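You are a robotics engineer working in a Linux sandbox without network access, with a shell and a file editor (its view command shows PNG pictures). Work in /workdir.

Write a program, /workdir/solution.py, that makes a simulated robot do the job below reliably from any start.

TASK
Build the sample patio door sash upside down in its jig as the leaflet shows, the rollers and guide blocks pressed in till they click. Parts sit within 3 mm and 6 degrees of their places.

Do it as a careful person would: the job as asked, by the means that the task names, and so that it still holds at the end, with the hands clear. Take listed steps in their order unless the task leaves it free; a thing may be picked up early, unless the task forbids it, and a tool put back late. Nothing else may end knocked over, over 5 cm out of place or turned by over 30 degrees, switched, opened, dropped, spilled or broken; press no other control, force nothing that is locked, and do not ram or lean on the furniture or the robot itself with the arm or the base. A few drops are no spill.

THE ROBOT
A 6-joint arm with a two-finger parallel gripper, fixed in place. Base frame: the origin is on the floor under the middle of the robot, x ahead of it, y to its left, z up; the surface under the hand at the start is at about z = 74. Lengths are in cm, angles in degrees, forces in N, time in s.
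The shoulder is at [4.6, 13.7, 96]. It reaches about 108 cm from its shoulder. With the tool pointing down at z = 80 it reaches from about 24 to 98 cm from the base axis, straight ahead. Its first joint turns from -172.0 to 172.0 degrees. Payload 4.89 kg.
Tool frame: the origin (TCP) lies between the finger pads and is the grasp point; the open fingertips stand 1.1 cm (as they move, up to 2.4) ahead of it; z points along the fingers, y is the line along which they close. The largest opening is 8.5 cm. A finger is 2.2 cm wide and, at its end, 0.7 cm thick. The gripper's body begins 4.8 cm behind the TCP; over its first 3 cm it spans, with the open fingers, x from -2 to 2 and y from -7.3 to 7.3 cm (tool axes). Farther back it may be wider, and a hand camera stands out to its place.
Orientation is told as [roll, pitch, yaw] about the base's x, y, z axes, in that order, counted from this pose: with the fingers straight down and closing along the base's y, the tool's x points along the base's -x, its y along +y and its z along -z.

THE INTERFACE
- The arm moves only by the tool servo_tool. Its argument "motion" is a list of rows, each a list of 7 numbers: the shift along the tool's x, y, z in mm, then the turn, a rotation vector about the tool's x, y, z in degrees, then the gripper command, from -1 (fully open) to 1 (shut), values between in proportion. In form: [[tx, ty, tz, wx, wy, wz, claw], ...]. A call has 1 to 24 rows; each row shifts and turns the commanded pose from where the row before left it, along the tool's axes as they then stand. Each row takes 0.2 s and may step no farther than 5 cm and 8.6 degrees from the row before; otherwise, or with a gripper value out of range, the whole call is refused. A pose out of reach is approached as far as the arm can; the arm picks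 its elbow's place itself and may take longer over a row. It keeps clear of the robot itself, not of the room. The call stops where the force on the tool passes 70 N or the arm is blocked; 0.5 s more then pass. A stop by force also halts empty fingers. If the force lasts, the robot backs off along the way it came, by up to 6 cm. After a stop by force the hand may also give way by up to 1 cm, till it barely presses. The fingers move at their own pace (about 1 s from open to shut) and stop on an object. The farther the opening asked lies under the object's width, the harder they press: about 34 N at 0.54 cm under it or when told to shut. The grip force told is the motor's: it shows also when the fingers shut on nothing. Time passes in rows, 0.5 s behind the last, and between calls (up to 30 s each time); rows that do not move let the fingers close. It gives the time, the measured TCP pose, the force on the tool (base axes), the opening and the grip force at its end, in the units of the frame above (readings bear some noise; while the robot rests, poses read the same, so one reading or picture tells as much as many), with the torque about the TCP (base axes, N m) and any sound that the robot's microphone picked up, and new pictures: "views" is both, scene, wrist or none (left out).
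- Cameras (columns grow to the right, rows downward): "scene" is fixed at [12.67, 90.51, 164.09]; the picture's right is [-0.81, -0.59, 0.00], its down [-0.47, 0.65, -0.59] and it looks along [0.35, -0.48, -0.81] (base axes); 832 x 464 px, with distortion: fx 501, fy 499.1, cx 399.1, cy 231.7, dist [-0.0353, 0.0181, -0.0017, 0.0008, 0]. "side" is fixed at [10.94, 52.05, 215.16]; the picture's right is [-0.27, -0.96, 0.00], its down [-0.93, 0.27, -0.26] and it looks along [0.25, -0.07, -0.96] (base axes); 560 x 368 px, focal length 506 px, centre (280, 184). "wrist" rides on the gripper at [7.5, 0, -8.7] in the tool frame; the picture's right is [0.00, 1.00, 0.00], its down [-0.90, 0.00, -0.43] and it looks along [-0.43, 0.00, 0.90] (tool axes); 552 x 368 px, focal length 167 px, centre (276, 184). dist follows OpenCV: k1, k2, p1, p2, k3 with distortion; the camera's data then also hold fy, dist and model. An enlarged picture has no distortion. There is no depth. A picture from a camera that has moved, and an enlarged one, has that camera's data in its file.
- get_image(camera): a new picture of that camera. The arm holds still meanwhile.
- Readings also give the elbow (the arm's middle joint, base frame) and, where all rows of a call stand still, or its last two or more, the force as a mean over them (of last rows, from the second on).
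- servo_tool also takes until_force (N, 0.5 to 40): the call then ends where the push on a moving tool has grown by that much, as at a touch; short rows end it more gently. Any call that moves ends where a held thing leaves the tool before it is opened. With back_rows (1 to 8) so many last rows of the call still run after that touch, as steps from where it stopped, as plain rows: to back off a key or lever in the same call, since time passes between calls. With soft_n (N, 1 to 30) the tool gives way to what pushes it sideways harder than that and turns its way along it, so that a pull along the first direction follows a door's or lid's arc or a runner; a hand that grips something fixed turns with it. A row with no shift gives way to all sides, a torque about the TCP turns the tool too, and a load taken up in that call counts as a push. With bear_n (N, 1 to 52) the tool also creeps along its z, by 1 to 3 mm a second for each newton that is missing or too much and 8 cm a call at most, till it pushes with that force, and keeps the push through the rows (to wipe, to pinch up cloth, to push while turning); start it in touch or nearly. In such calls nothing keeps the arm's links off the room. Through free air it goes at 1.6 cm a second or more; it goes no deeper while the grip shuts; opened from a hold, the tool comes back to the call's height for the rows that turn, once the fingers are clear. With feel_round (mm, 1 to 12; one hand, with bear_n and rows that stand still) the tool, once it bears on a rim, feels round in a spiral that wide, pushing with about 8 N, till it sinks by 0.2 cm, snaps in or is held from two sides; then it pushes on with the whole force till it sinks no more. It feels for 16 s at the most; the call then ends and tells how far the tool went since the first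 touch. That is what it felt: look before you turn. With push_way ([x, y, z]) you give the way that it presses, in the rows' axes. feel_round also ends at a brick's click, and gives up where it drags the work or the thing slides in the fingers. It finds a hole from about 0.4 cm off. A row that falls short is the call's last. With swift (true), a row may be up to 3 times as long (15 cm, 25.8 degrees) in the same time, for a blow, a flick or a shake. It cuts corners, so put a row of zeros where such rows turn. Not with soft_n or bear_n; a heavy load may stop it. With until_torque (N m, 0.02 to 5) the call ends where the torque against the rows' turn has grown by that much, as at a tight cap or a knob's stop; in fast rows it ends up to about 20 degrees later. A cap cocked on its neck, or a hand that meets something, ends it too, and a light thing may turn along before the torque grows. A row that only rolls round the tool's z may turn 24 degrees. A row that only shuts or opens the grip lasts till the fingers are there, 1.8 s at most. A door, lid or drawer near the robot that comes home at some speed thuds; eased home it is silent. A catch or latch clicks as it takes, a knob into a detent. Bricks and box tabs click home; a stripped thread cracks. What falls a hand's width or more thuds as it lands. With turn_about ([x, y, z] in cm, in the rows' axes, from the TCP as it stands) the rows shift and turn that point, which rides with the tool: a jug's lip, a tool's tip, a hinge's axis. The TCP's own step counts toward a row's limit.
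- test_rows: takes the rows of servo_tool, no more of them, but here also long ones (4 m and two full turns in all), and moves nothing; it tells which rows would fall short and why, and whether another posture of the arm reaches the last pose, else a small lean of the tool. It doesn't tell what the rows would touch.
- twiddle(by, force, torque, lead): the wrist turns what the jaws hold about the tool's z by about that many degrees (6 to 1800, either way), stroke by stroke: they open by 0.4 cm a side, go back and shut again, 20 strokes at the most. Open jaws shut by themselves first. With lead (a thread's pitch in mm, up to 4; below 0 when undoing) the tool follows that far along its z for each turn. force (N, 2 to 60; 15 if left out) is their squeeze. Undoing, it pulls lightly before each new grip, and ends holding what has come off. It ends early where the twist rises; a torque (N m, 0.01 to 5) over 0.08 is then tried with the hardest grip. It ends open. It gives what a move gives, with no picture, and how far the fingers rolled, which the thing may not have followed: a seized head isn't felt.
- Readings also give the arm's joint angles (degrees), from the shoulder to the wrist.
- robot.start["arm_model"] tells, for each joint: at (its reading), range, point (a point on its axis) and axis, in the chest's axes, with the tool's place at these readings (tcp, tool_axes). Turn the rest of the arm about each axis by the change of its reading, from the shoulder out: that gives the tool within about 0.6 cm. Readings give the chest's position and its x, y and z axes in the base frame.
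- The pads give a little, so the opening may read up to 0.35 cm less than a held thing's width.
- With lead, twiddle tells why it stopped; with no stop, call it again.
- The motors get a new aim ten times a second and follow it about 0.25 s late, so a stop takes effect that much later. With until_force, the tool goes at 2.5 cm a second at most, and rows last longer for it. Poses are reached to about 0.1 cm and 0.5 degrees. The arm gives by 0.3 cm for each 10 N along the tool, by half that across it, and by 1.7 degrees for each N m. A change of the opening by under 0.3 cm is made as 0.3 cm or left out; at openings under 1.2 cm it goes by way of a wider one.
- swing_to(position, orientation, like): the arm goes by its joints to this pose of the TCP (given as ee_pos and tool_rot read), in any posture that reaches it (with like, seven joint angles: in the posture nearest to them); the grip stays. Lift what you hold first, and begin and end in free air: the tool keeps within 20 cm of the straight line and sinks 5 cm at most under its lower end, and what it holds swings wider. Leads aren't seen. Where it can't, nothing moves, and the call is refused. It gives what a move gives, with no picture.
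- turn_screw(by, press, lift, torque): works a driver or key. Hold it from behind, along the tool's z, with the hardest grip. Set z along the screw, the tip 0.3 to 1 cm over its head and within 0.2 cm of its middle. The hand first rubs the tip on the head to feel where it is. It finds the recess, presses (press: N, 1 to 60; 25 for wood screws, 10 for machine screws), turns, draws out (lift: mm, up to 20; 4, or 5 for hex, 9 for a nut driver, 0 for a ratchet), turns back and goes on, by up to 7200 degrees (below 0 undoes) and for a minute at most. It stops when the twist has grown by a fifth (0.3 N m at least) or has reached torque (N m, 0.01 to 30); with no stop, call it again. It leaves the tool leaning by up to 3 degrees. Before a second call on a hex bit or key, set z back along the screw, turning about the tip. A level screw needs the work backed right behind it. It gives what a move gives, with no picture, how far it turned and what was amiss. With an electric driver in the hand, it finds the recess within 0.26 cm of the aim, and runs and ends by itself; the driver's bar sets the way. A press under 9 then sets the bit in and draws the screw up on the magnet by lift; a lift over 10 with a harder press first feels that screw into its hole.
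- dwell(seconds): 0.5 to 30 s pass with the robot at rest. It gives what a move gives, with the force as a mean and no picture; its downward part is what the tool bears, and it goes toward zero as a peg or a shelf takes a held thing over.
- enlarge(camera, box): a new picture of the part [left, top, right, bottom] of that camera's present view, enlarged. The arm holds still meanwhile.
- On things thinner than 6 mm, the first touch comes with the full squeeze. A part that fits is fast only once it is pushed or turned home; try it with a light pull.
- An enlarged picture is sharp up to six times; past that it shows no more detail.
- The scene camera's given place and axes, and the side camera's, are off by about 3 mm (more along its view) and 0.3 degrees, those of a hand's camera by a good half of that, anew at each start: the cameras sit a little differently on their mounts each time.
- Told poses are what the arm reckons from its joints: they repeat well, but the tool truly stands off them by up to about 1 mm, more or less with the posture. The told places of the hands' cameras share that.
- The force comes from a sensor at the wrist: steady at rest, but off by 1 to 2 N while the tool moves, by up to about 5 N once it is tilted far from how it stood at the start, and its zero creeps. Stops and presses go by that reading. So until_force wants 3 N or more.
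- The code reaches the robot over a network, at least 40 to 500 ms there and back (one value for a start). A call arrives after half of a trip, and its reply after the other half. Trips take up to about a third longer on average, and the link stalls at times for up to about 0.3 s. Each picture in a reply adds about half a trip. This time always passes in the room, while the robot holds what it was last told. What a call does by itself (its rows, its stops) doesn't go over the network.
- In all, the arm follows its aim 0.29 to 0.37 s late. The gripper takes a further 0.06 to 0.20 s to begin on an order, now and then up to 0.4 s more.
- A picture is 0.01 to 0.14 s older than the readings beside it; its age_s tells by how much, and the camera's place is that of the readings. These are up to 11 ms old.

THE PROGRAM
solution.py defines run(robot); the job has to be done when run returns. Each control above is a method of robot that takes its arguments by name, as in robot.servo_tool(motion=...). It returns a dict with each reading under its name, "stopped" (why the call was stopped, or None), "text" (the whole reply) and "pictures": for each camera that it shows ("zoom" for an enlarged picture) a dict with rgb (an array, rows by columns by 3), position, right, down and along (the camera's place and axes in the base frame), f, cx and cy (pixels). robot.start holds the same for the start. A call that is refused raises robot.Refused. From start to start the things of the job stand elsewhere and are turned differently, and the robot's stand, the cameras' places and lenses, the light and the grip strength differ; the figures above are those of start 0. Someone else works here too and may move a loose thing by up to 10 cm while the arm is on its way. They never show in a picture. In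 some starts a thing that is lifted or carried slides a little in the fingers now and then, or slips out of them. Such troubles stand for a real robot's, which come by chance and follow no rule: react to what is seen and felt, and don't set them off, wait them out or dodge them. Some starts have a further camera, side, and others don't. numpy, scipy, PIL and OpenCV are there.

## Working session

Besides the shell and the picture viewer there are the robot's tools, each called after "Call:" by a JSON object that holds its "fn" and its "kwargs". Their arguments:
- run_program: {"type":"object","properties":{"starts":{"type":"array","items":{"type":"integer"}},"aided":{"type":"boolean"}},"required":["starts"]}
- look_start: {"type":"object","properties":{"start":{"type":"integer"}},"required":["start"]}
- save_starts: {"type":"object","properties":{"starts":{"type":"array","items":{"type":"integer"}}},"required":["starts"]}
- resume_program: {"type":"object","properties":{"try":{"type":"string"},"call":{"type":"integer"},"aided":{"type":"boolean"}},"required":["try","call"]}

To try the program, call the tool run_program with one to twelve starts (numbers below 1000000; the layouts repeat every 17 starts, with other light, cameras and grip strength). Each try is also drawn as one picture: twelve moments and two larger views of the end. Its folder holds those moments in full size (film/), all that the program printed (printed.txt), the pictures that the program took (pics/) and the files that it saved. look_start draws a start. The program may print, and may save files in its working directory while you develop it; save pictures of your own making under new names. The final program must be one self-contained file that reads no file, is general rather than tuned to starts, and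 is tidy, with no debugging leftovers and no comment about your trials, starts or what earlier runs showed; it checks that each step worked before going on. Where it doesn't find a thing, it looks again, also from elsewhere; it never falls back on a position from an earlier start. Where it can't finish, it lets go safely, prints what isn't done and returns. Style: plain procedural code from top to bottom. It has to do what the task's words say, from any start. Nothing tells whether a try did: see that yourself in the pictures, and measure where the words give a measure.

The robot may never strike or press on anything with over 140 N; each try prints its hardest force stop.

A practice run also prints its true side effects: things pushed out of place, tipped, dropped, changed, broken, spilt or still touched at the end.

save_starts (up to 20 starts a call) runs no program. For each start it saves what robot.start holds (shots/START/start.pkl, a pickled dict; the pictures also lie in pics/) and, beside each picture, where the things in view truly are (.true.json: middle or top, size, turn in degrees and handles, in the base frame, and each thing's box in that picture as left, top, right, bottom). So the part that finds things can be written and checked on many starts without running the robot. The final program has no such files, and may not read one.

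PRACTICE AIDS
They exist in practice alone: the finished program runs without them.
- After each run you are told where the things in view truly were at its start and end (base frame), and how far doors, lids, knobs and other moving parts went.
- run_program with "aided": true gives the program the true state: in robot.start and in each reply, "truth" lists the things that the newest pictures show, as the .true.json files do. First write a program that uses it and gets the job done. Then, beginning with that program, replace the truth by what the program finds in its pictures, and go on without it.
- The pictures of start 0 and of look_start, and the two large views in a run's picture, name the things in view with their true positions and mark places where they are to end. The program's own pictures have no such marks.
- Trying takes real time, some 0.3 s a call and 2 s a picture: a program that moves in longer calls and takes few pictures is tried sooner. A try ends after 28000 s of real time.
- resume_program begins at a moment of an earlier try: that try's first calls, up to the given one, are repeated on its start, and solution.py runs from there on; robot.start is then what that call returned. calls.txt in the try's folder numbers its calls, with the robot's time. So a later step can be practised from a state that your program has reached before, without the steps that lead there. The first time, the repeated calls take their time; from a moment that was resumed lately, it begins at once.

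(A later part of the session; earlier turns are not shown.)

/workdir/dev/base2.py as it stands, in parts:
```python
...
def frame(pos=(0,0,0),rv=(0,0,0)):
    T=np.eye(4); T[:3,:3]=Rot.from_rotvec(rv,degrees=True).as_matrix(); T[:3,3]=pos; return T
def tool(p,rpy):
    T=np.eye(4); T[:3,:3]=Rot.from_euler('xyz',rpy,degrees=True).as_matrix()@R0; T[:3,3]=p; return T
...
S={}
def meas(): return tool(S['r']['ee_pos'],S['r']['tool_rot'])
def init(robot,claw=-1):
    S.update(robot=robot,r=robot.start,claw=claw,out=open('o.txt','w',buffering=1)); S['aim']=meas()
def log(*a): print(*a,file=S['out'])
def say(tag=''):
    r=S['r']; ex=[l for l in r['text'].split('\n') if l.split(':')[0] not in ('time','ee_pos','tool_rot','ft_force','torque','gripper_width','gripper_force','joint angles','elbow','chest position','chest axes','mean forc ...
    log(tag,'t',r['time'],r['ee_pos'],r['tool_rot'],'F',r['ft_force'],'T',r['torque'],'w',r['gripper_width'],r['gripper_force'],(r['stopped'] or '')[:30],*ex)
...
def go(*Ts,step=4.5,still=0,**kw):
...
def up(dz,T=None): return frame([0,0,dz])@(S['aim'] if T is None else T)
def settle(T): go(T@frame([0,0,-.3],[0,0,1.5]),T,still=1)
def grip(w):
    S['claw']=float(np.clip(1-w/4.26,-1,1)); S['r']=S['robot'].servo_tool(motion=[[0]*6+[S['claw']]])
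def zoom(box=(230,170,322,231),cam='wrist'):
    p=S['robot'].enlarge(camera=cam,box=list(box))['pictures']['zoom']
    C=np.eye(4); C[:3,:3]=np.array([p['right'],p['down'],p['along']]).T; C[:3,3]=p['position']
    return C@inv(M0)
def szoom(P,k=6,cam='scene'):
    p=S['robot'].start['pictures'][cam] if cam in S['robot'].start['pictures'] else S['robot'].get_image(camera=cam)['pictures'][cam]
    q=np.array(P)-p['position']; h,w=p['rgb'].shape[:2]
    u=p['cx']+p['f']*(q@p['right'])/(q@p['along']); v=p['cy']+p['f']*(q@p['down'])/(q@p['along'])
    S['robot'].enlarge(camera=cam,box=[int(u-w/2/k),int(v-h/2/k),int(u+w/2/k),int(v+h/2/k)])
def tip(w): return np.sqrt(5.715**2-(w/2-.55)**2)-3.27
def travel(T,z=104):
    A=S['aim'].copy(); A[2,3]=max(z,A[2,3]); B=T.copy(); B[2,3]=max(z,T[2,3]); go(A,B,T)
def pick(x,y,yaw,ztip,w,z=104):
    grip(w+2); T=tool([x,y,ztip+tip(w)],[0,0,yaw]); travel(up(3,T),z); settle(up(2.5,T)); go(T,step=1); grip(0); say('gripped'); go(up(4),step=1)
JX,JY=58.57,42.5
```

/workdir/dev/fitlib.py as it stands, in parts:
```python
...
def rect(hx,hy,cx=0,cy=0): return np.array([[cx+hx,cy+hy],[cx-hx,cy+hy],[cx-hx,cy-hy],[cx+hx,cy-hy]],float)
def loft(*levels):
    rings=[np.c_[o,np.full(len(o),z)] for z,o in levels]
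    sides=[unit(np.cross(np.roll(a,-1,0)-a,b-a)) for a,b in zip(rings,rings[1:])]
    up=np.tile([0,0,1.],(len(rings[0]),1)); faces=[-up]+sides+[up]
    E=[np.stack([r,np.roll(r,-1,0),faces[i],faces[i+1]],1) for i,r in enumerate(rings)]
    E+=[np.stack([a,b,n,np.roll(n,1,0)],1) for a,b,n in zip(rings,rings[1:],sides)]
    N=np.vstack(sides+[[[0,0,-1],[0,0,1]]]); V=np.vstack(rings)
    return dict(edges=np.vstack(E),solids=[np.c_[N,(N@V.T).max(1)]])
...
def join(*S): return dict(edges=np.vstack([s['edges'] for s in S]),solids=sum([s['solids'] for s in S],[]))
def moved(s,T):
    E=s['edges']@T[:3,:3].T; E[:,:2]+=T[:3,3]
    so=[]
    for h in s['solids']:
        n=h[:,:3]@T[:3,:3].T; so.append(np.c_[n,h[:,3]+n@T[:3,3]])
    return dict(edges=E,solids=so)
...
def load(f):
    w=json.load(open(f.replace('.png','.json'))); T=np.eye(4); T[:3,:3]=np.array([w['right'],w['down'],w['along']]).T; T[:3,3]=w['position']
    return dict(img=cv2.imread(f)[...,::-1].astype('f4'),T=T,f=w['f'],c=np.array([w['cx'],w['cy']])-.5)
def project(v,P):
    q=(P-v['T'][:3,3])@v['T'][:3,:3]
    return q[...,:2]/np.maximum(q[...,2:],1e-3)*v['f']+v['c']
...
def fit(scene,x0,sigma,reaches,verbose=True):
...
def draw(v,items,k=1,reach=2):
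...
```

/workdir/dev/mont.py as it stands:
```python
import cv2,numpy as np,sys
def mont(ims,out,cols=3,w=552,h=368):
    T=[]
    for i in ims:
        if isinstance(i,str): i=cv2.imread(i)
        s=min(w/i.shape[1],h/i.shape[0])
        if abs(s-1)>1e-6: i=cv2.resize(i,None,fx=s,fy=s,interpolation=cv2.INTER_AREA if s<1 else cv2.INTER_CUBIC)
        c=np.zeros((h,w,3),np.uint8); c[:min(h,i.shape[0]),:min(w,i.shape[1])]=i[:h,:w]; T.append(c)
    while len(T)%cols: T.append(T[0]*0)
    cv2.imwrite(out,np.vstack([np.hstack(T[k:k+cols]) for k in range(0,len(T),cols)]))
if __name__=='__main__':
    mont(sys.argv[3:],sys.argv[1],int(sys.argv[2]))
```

View /workdir/pics/a.png

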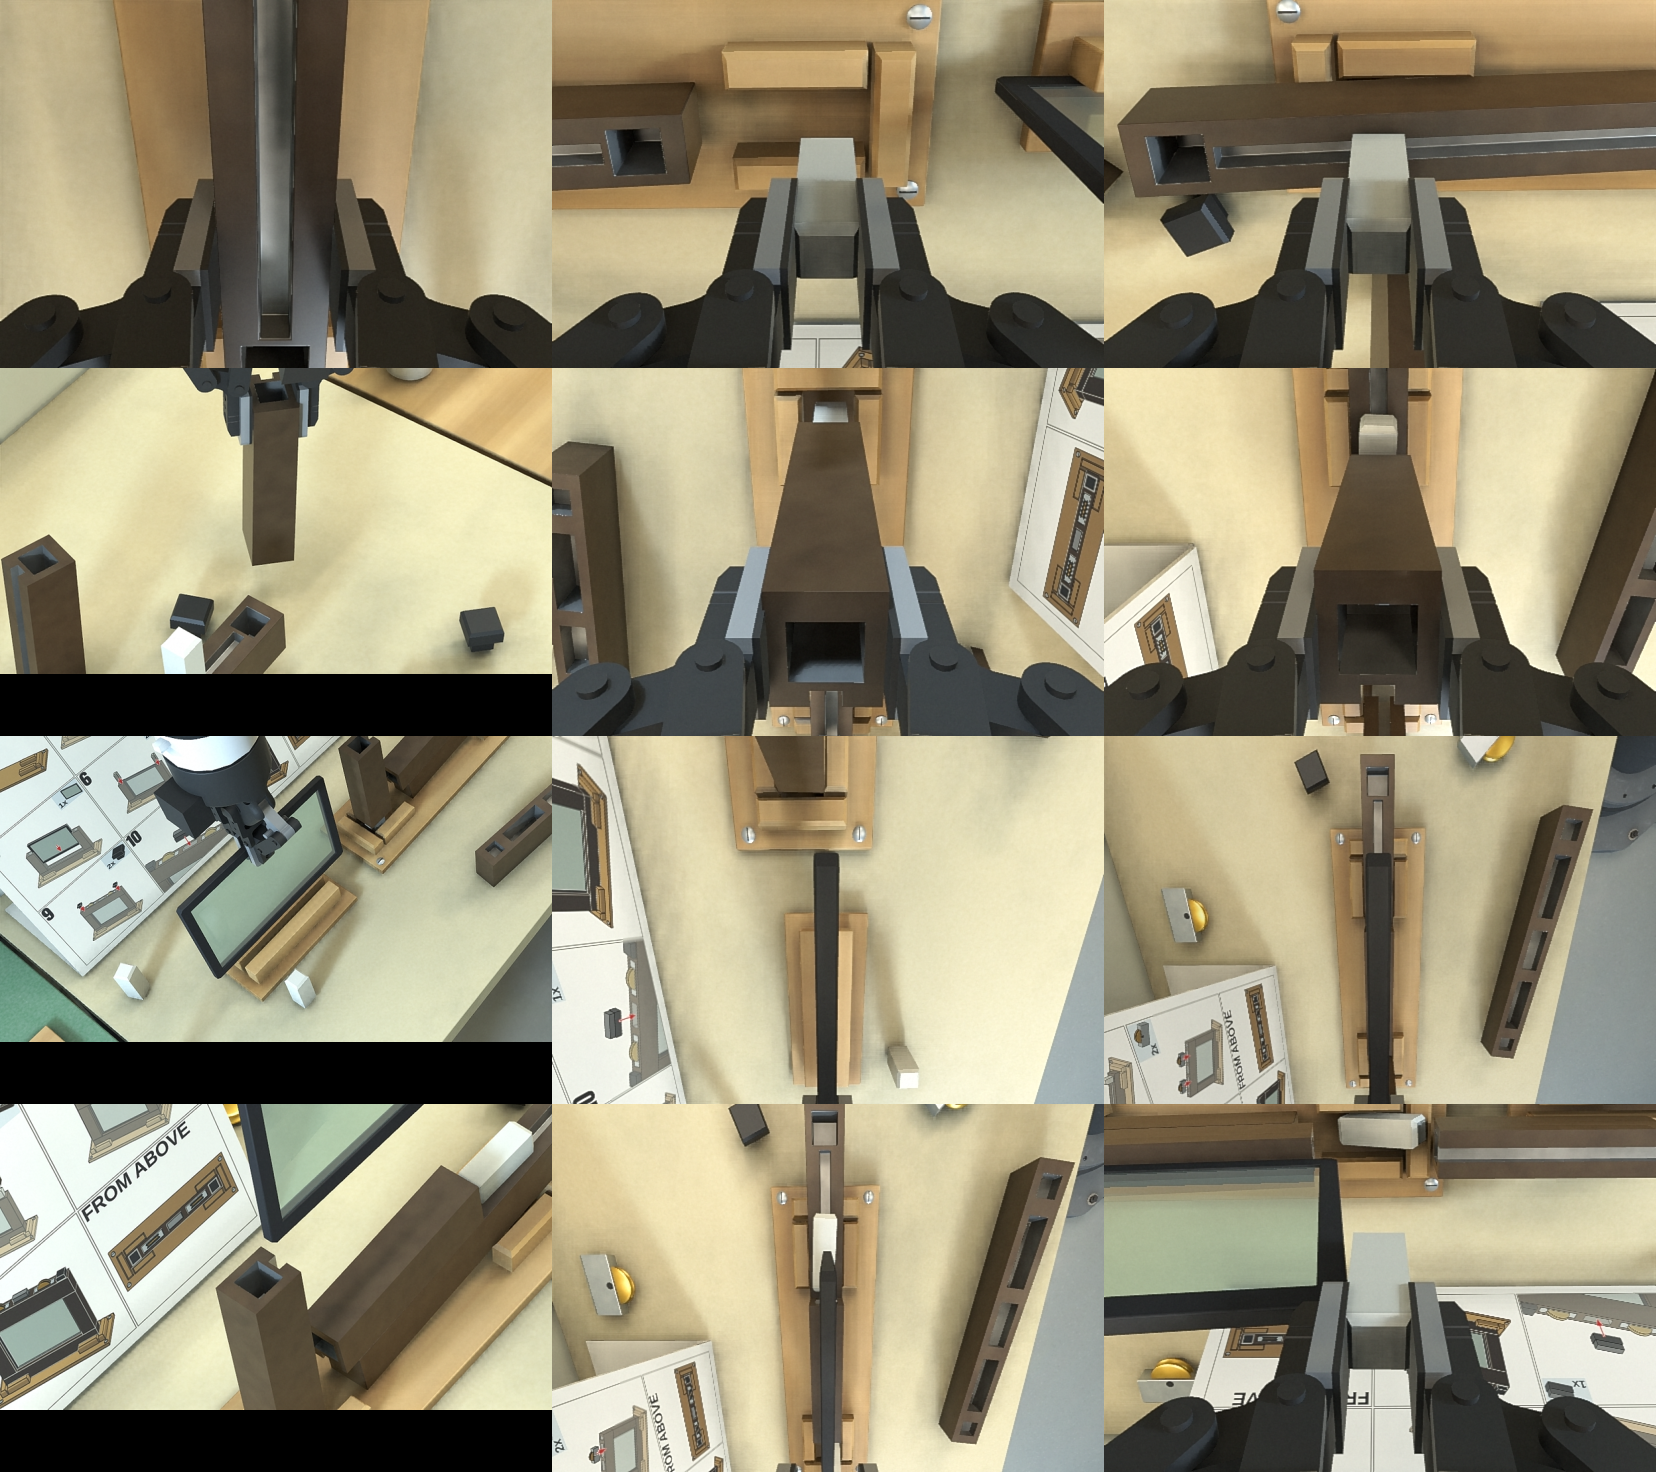

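```bash
cd /workdir; d=$(ls -d runs/* | tail -1); ls $d/film; head -30 $d/calls.txt | tr '\n' ';'; python3 -c "
import cv2,glob,sys
sys.path.insert(0,'dev'); from mont import mont
f=sorted(glob.glob('$d/film/*.png')); ims=[cv2.imread(x) for x in f[:4]]; print(ims[0].shape)
mont(ims,'pics/a.png',2,832,464)"
```

```text
00_0s.png
01_20s.png
02_46s.png
03_65s.png
04_82s.png
05_102s.png
06_129s.png
07_154s.png
08_183s.png
09_215s.png
10_269s.png
11_286s.png
1 1.4 s servo_tool;2 3.2 s servo_tool;3 7.6 s servo_tool;4 9.2 s servo_tool;5 10.7 s servo_tool;6 12.5 s servo_tool;7 14.3 s servo_tool;8 18.3 s servo_tool;9 19.8 s servo_tool;10 20.1 s enlarge;11 23.3 s servo_tool;12 24.8 s servo_tool;13 26.0 s servo_tool;14 27.4 s servo_tool;15 31.2 s servo_tool;16 32.8 s servo_tool;17 34.4 s servo_tool;18 36.0 s servo_tool;19 37.7 s servo_tool;20 40.5 s servo_tool;21 42.1 s servo_tool;22 42.4 s enlarge;23 46.4 s servo_tool;24 47.9 s servo_tool;25 49.1 s servo_tool;26 50.5 s servo_tool;27 53.4 s servo_tool;28 55.0 s servo_tool;29 56.6 s servo_tool;30 58.3 s servo_tool;(400, 640, 3)
```

View /workdir/pics/a.png

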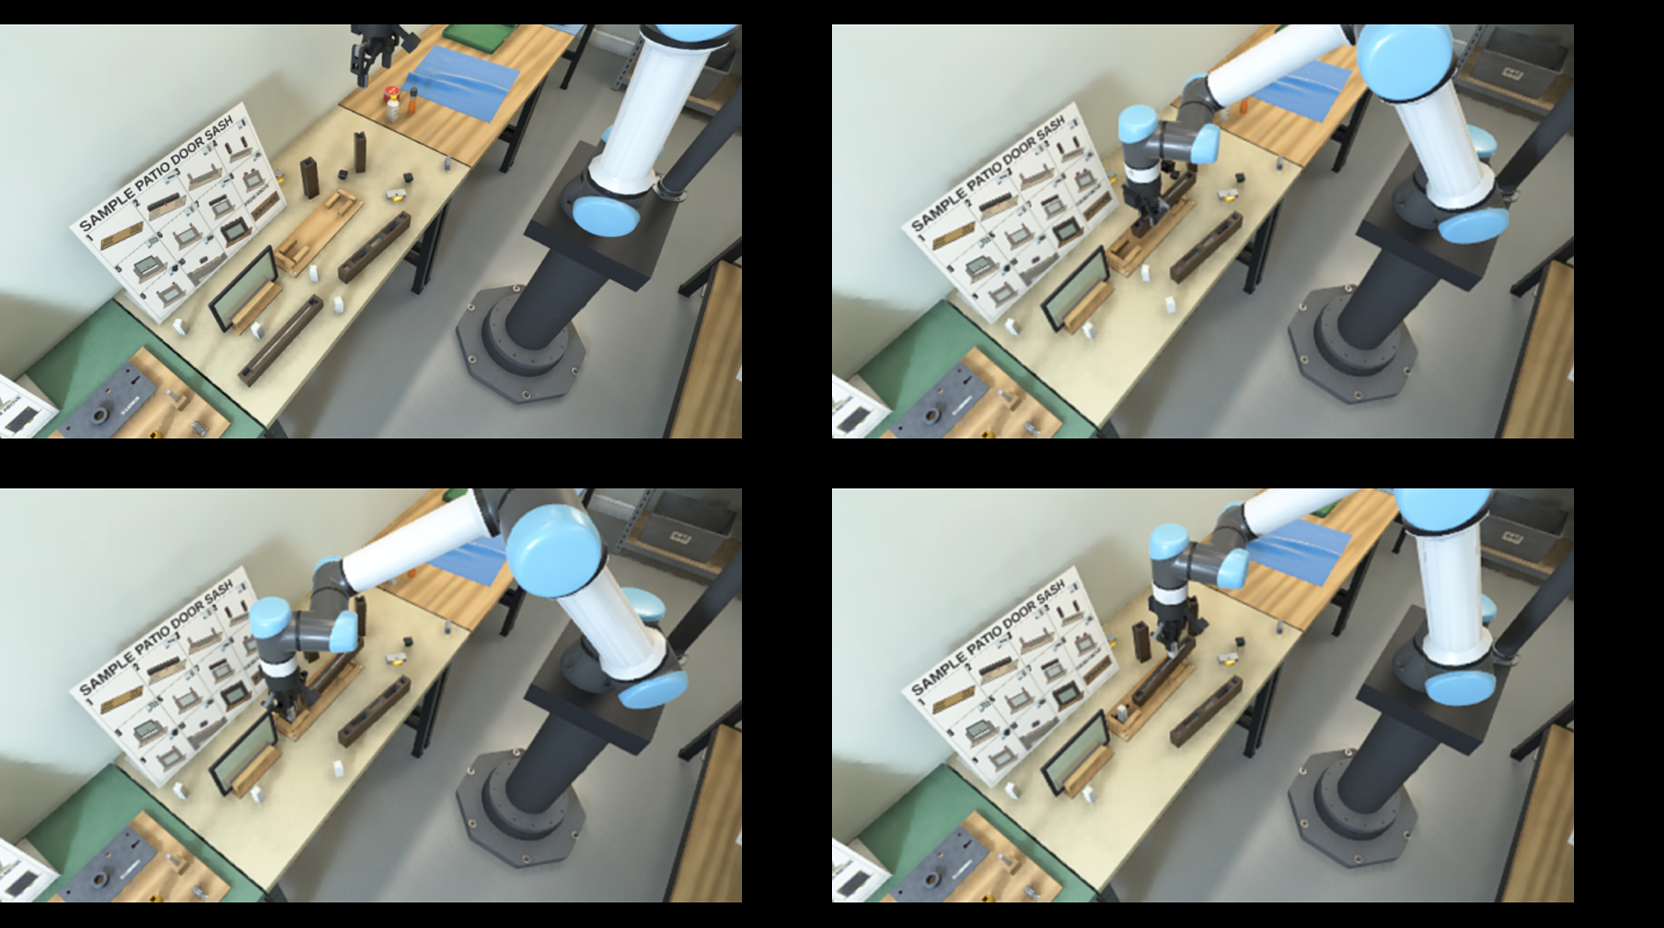

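```bash
cd /workdir; cat > solution.py <<'EOF'
def run(robot):
    r=robot.get_image(camera='side')
    print([(t['centre'],t['yaw']) for t in r['truth'] if t['name']=='head rail'], r['ee_pos'])
EOF
```

```text
(no output)
```

Call:
{"fn": "resume_program", "kwargs": {"try": "009_start0", "call": 5, "aided": true}}

```text
start 0: the program crashed; ended at 11 s after 1 calls; force stops 0; side effects: none; picture: runs/010_start0/film.png
truly, at the start (base frame, cm): head rail middle [46.0, 69.7, 75.6], turned -92.0 degrees; corner peg middle [51.1, 71.7, 76.5], turned 2.0 degrees; corner peg middle [50.3, 53.8, 76.5], turned 32.0 degrees; corner peg middle [41.0, 56.9, 76.5], turned -129.0 degrees; corner peg middle [64.7, 80.7, 76.5], turned 114.0 degrees; sash stile middle [62.5, 19.0, 80.0], turned -43.0 degrees; sash stile middle [67.4, 34.1, 80.0], turned 73.0 degrees; acrylic pane middle [57.2, 67.4, 81.5], turned -90.0 degrees; roller rail middle [43.3, 39.2, 76.2], turned -97.0 degrees; dust seal middle [43.3, 3.6, 75.2], turned -63.0 degrees; sash roller middle [48.5, 21.9, 74.7], turned -135.0 degrees; guide block middle [64.1, 24.6, 75.1], turned 112.0 degrees; sash roller middle [78.2, 35.8, 74.7], turned -90.0 degrees; guide block middle [49.2, 15.1, 75.1], turned 136.0 degrees; oil bottle middle [67.0, -4.3, 78.9], turned -90.0 degrees; track brush middle [63.7, -10.3, 78.3], turned -90.0 degrees
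truly, at the end (base frame, cm): head rail middle [45.1, 63.3, 75.6], turned -92.0 degrees; corner peg middle [51.1, 71.7, 76.5], turned 2.0 degrees; corner peg middle [50.3, 53.8, 76.5], turned 32.0 degrees; corner peg middle [41.0, 56.9, 76.5], turned -129.0 degrees; corner peg middle [64.7, 80.7, 76.5], turned 114.0 degrees; sash stile middle [62.5, 19.0, 80.0], turned -43.0 degrees; sash stile middle [67.4, 34.1, 80.0], turned 73.0 degrees; acrylic pane middle [57.2, 67.4, 81.5], turned -90.0 degrees; roller rail middle [43.3, 39.2, 76.2], turned -97.0 degrees; dust seal middle [43.3, 3.6, 75.2], turned -63.0 degrees; sash roller middle [48.5, 21.9, 74.7], turned -135.0 degrees; guide block middle [64.1, 24.6, 75.1], turned 112.0 degrees; sash roller middle [78.2, 35.8, 74.7], turned -90.0 degrees; guide block middle [49.2, 15.1, 75.1], turned 136.0 degrees; pane holder middle [57.4, 67.4, 75.5], turned -90.0 degrees; square spindle middle [53.5, 91.3, 78.5], turned -90.0 degrees
Traceback (most recent call last):
  File "solution.py", line 3, in run
    print([(t['centre'],t['yaw']) for t in r['truth'] if t['name']=='head rail'], r['ee_pos'])
                                                                                  ~^^^^^^^^^^
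KeyError: 'ee_pos'
```

```bash
cd /workdir
cat >> dev/base2.py <<'EOF'
def tpick(name,x,y,ztip,w,z,mod=180,want=0,dx=0):
    for k in range(3):
        travel(tool([x,y,ztip+tip(w)+9],[0,0,want]),z)
        t=min([t for t in S['robot'].get_image(camera='wrist')['truth'] if t['name']==name],key=lambda t:np.hypot(t['centre'][0]-x,t['centre'][1]-y))
        d=np.hypot(t['centre'][0]-x,t['centre'][1]-y); x,y=t['centre'][:2]
        if d<1: break
        log('MOVED',t)
    pick(x+dx,y,(t['yaw']-want+mod/2)%mod-mod/2+want,ztip,w,0)
def put(T,lead,z,w,tag,force=12,over=.5):
    travel(up(lead+1.5,T),z); settle(up(lead,T)); zoom((184,140,368,263))
    go(up(-over,T),step=.25,until_force=force); miss=S['r']['ee_pos'][2]-T[2,3]; say(tag+' miss %.2f'%miss)
    assert miss<1.2
    grip(w+1.6); go(up(4))
def scan(T,tag,depth,rng=(-2.5,-2,-1.5,-1,-.5,0,.5,1,1.5,2,2.5)):
    for ax in (0,1):
        o=[]
        for d in rng:
            e=np.zeros(3); e[ax]=d/10; U=frame(e)@T
            go(up(.9,U),up(.4,U)); go(up(-depth,U),step=.15,until_force=5); o.append('%.1f:%.2f'%(d,T[2,3]-S['r']['ee_pos'][2]))
            U[2,3]=T[2,3]+.9; go(U)
        log(tag,'ax',ax,*o)
EOF
cat dev/base2.py > solution.py; cat >> solution.py <<'EOF'
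def run(robot):
    init(robot); JX,JY=58.53,42.5
    settle(up(1)); S['aim']=meas()
    tpick('head rail',46.0,69.72,75,2.6,97,180,90)
    put(tool([JX,JY,75.8+tip(2.6)],[0,0,90]),2.2,97,2.6,'head')
    tpick('corner peg',50.3,53.8,77,1.6,93,90)
    put(tool([JX,JY+9.9,75.5+3+tip(1.6)],[0,0,0]),3,93,1.6,'peg')
    tpick('corner peg',41.0,56.9,77,1.6,93,90)
    put(tool([JX,JY-9.9,75.5+3+tip(1.6)],[0,0,0]),3,96,1.6,'peg')
    tpick('sash stile',62.5,19,83,2.6,96,360)
    put(tool([JX,JY+9.9,78+9+tip(2.6)],[0,0,-90]),3,104,2.6,'stile')
    tpick('sash stile',67.4,34.1,83,2.6,98,360,60)
    put(tool([JX,JY-9.9,78+9+tip(2.6)],[0,0,90]),3,104,2.6,'stile')
    tpick('acrylic pane',57.2,67.4,85.7,.6,100,180,90,-.1); zoom((138,20,414,204))
    T=tool([JX,JY,90+10.9+tip(.6)],[0,0,90]); travel(up(1,T),106); settle(up(.5,T)); zoom((138,20,414,204)); szoom([JX,JY+9,90])
    scan(T,'pane',.8)
    go(up(.9,T),up(.4,T)); go(up(-13,T),step=.6,until_force=10); say('pane'); grip(2.4); go(up(4)); zoom((138,20,414,204))
    robot.get_image(camera='scene')
EOF
```

```text
(no output)
```

Call:
{"fn": "run_program", "kwargs": {"starts": [0], "aided": true}}

```text
start 0: the program ran to its end; ended at 284 s after 156 calls; force stops 0; side effects: none; picture: runs/011_start0/film.png
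truly, at the start (base frame, cm): head rail middle [46.0, 69.7, 75.6], turned -92.0 degrees; corner peg middle [51.1, 71.7, 76.5], turned 2.0 degrees; corner peg middle [50.3, 53.8, 76.5], turned 32.0 degrees; corner peg middle [41.0, 56.9, 76.5], turned -129.0 degrees; corner peg middle [64.7, 80.7, 76.5], turned 114.0 degrees; sash stile middle [62.5, 19.0, 80.0], turned -43.0 degrees; sash stile middle [67.4, 34.1, 80.0], turned 73.0 degrees; acrylic pane middle [57.2, 67.4, 81.5], turned -90.0 degrees; roller rail middle [43.3, 39.2, 76.2], turned -97.0 degrees; dust seal middle [43.3, 3.6, 75.2], turned -63.0 degrees; sash roller middle [48.5, 21.9, 74.7], turned -135.0 degrees; guide block middle [64.1, 24.6, 75.1], turned 112.0 degrees; sash roller middle [78.2, 35.8, 74.7], turned -90.0 degrees; guide block middle [49.2, 15.1, 75.1], turned 136.0 degrees; oil bottle middle [67.0, -4.3, 78.9], turned -90.0 degrees; track brush middle [63.7, -10.3, 78.3], turned -90.0 degrees
truly, at the end (base frame, cm): head rail middle [46.7, 69.6, 75.6], turned -102.0 degrees; corner peg middle [51.1, 71.7, 76.5], turned 2.0 degrees; corner peg middle [58.6, 52.3, 77.3], turned -1.0 degrees; corner peg middle [58.5, 32.6, 77.3], turned -90.0 degrees; corner peg middle [64.7, 80.7, 76.5], turned 114.0 degrees; sash stile middle [58.6, 52.3, 83.2], turned -91.0 degrees; sash stile middle [58.5, 32.7, 83.2], turned 91.0 degrees; acrylic pane middle [58.5, 42.5, 81.5], turned -90.0 degrees; roller rail middle [43.3, 39.2, 76.2], turned -97.0 degrees; dust seal middle [43.3, 3.6, 75.2], turned -63.0 degrees; sash roller middle [48.5, 21.9, 74.7], turned -135.0 degrees; guide block middle [64.1, 24.6, 75.1], turned 112.0 degrees; sash roller middle [78.2, 35.8, 74.7], turned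 -90.0 degrees; guide block middle [49.2, 15.1, 75.1], turned 136.0 degrees; leaflet middle [76.4, 61.9, 88.7], turned -90.0 degrees; pane holder middle [57.2, 67.4, 75.5], turned -90.0 degrees
```

```bash
cd /workdir; d=$(ls -d runs/* | tail -1); cat $d/o.txt; python3 dev/mont.py pics/a.png 3 $d/pics/*zoom.png; tail -1 $d/calls.txt
```

```text
gripped t 14.6 [46.08, 69.69, 77.41] [0.1, 0.1, 87.6] F [-0.1, 0.5, 0.6] T [0.13, -0.03, 0.01] w 2.59 34.5 
head miss -0.51 t 24.9 [58.55, 42.54, 77.69] [-0.1, 0.1, 89.9] F [0.0, -0.1, 0.5] T [0.01, 0.02, 0.0] w 0.0 22.7 
gripped t 41.4 [50.3, 53.79, 79.37] [0.1, -0.2, 32.0] F [-0.4, -0.1, 0.5] T [0.03, -0.04, 0.0] w 1.6 33.2 
peg miss -0.51 t 51.8 [58.59, 52.34, 80.43] [0.0, 0.0, -0.3] F [-0.3, -0.3, 0.2] T [0.03, -0.02, 0.01] w 1.6 33.8 
gripped t 67.1 [41.0, 56.93, 79.44] [-0.1, 0.0, -39.0] F [-0.3, -0.5, 0.6] T [0.08, -0.03, 0.01] w 1.6 33.4 
peg miss -0.48 t 78.2 [58.6, 32.61, 80.46] [-0.1, -0.1, 0.0] F [0.0, -0.3, 0.3] T [0.06, 0.02, 0.02] w 1.6 33.8 
gripped t 93.1 [62.46, 18.99, 85.39] [0.2, 0.0, -42.9] F [-0.3, -0.2, 0.4] T [0.04, -0.04, -0.01] w 2.59 34.0 
stile miss -0.56 t 104.7 [58.52, 52.42, 88.84] [0.2, 0.1, -90.2] F [-0.3, 0.2, -0.6] T [-0.04, -0.03, 0.01] w 2.59 33.5 
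gripped t 121.9 [67.32, 34.03, 85.45] [0.0, -0.2, 72.6] F [-0.2, -0.4, 0.9] T [0.07, 0.0, 0.0] w 2.59 33.7 
stile miss -0.48 t 132.6 [58.51, 32.6, 88.92] [0.0, -0.1, 89.7] F [-0.1, -0.3, -0.5] T [0.03, -0.01, 0.03] w 2.59 33.6 
gripped t 147.0 [57.16, 67.36, 88.16] [-0.2, -0.2, 89.9] F [0.4, -0.6, 0.5] T [0.06, -0.09, 0.02] w 0.6 33.1 
pane ax 0 -2.5:0.74 -2.0:0.70 -1.5:0.73 -1.0:0.67 -0.5:0.61 0.0:0.62 0.5:0.61 1.0:0.56 1.5:0.52 2.0:0.48 2.5:0.50
pane ax 1 -2.5:0.40 -2.0:0.36 -1.5:0.33 -1.0:0.32 -0.5:0.27 0.0:0.28 0.5:0.26 1.0:0.20 1.5:0.18 2.0:0.20 2.5:0.11
pane t 280.3 [58.53, 42.49, 91.14] [-0.1, -0.1, 89.7] F [-0.2, -0.2, -0.8] T [-0.02, -0.06, 0.03] w 0.6 33.3 
156 283.9 s get_image
```

View /workdir/pics/a.png

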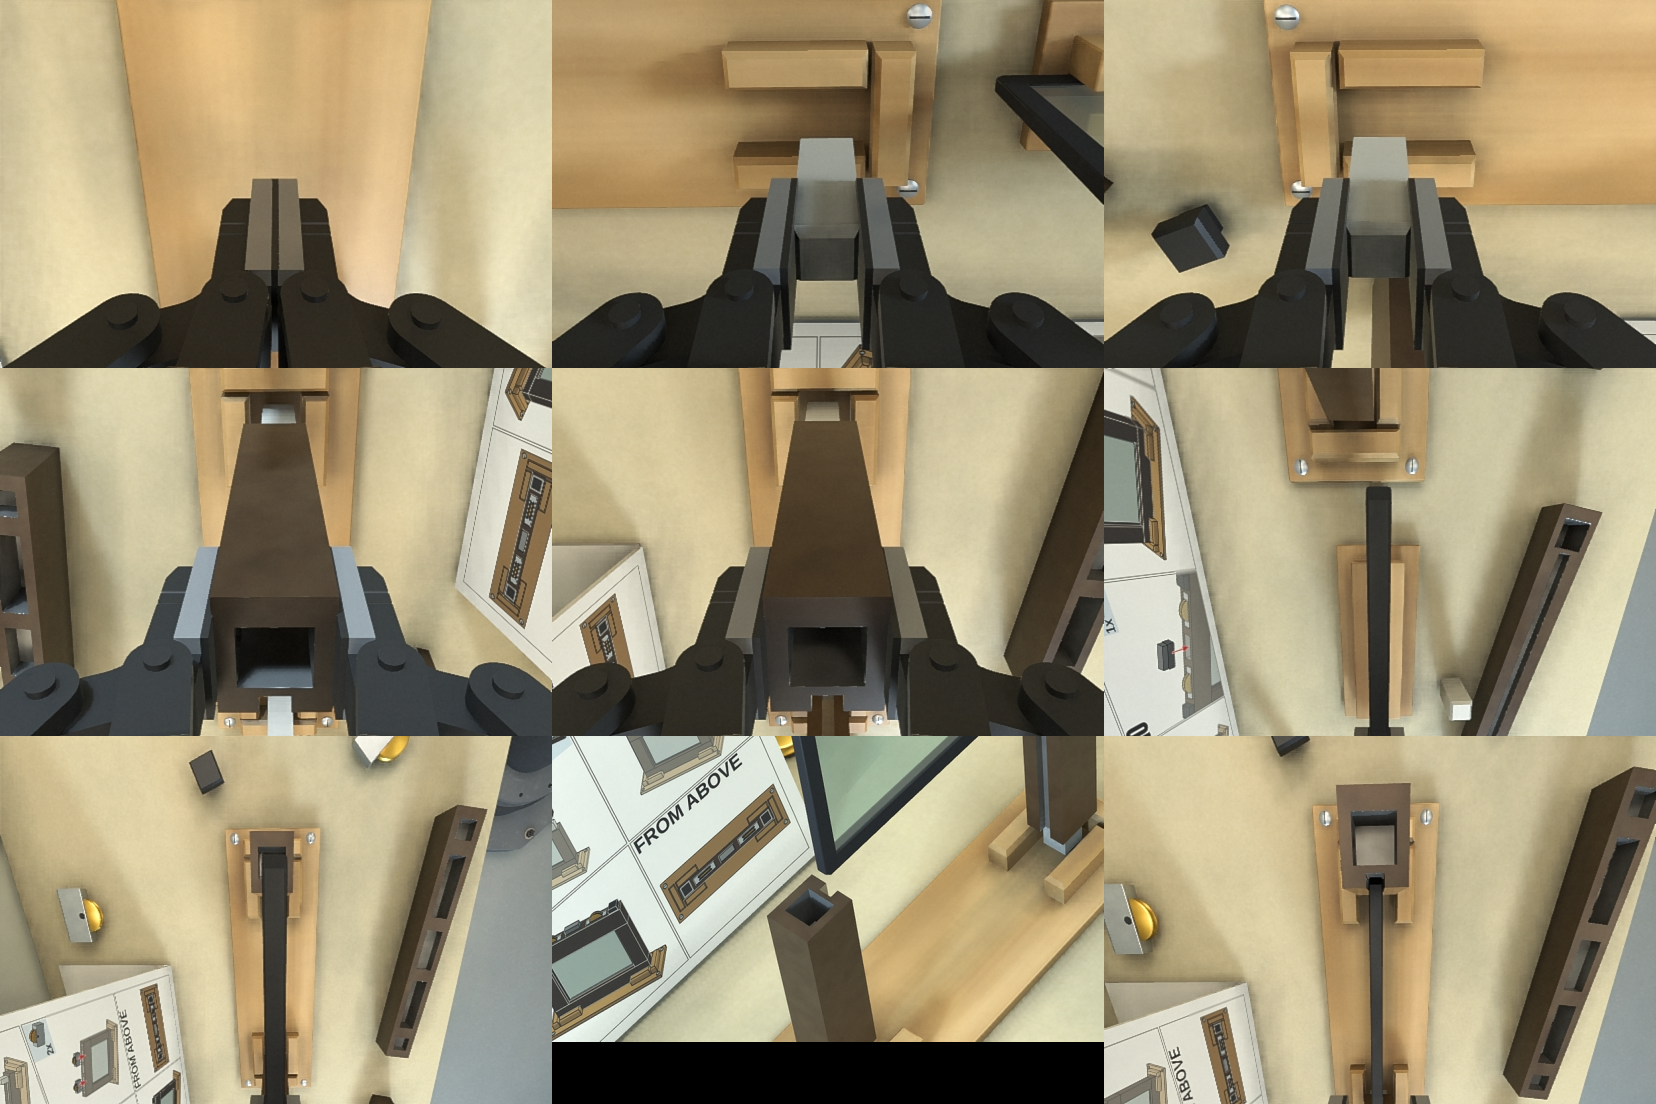

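```bash
cd /workdir
cat > /tmp/t.py <<'EOF'
import sys,re; sys.path.insert(0,'dev')
from fitlib import *
from mont import mont
np.set_printoptions(precision=3,suppress=True,linewidth=160)
D=frame([0.001,0.033,-0.121],[0.116,-0.054,0.387])
def ld(p):
    V=[load(f) for f in sorted(glob.glob(p))]
    for v in V: v['T']=v['T']@D
    return V
F=ld('runs/005_start0/pics/*zoom.png'); G=ld('runs/004_start0/pics/*zoom.png')
out=[]
def do(name,views,shape,pose,d0,pre=np.eye(4),sig=.1,reaches=(14,9,5,3,2,2)):
    sc=lambda x:[(v,shape(x[3:]),frame([x[0],x[1],74],[0,0,x[2]])@pre) for v in views]
    x,sd=fit(sc,list(pose)+list(d0),[.2,.2,2]+[sig]*len(d0),reaches); print(name,x[:3],x[3:],sd[3:])
    for v,s,T in sc(x):
        im=draw(v,[(s,T)],2); c=(project(v,T[:3,3]+[0,0,1])*2).astype(int); c=np.clip(c,[276,184],[1104-276,736-184])
        out.append(im[c[1]-184:c[1]+184,c[0]-276:c[0]+276] if name not in('holder',) else im)
do('peg',[G[20],F[16],F[3]],lambda d:loft((0,rect(d[0],d[0])),(d[1],rect(d[2],d[2])),(5-d[1],rect(d[2],d[2])),(5,rect(d[0],d[0]))),[50.4,53.85,32],[.64,.35,.8])
def guide(d): return join(loft((0,rect(d[0],d[0])),(d[1],rect(d[0],d[0]))),loft((d[1],rect(d[2],d[2])),(d[3],rect(d[2],d[2])),(2.2,rect(d[4],d[4]))))
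do('guide',[G[16],F[13]],guide,[49.3,15.1,136],[.68,1.2,1.1,2.0,.95])
def seal(d): return join(loft((0,rect(d[0],d[1])),(d[2],rect(d[0],d[1]))),loft((d[2],rect(d[3],d[4])),(d[5],rect(d[3],d[4]))))
do('seal',[G[17],F[14]],seal,[43.4,3.6,-63],[1.8,.7,1.3,1.7,.6,2.35])
def roller(d):
    a=np.radians(np.linspace(-1,1,9)*62+90); arc=np.c_[np.cos(a)*d[3],np.sin(a)*d[3]+d[2]]
    wheel=moved(loft((-d[4],arc),(d[4],arc)),frame(rv=[90,0,0]))
    return join(loft((0,rect(d[0]-d[5],.7-d[5])),(.25,rect(d[0],.7)),(d[1],rect(d[0],.7))),wheel)
do('roller',[G[15],F[15]],roller,[48.6,21.9,-135],[2.5,2.25,1.9,1.7,.5,.1],frame([0,1.85,.7],[90,0,0]))
mont(out,'pics/a.png',3)
EOF
python3 /tmp/t.py
```

```text
med res 0.358 n 171
peg [50.527 53.831 32.394] [0.629 0.25  0.805] [0.008 0.015 0.003]
med res 0.428 n 127
guide [ 49.399  14.994 136.205] [0.568 1.17  1.104 1.94  0.972] [0.017 0.026 0.005 0.02  0.006]
med res 0.255 n 130
seal [ 43.47    3.543 -63.212] [1.827 0.67  1.201 1.665 0.572 2.236] [0.009 0.008 0.024 0.01  0.005 0.022]
med res 0.36 n 222
roller [  48.73    21.845 -134.908] [2.516 2.376 1.934 1.719 0.365 0.088] [0.006 0.012 0.02  0.014 0.009 0.012]
```

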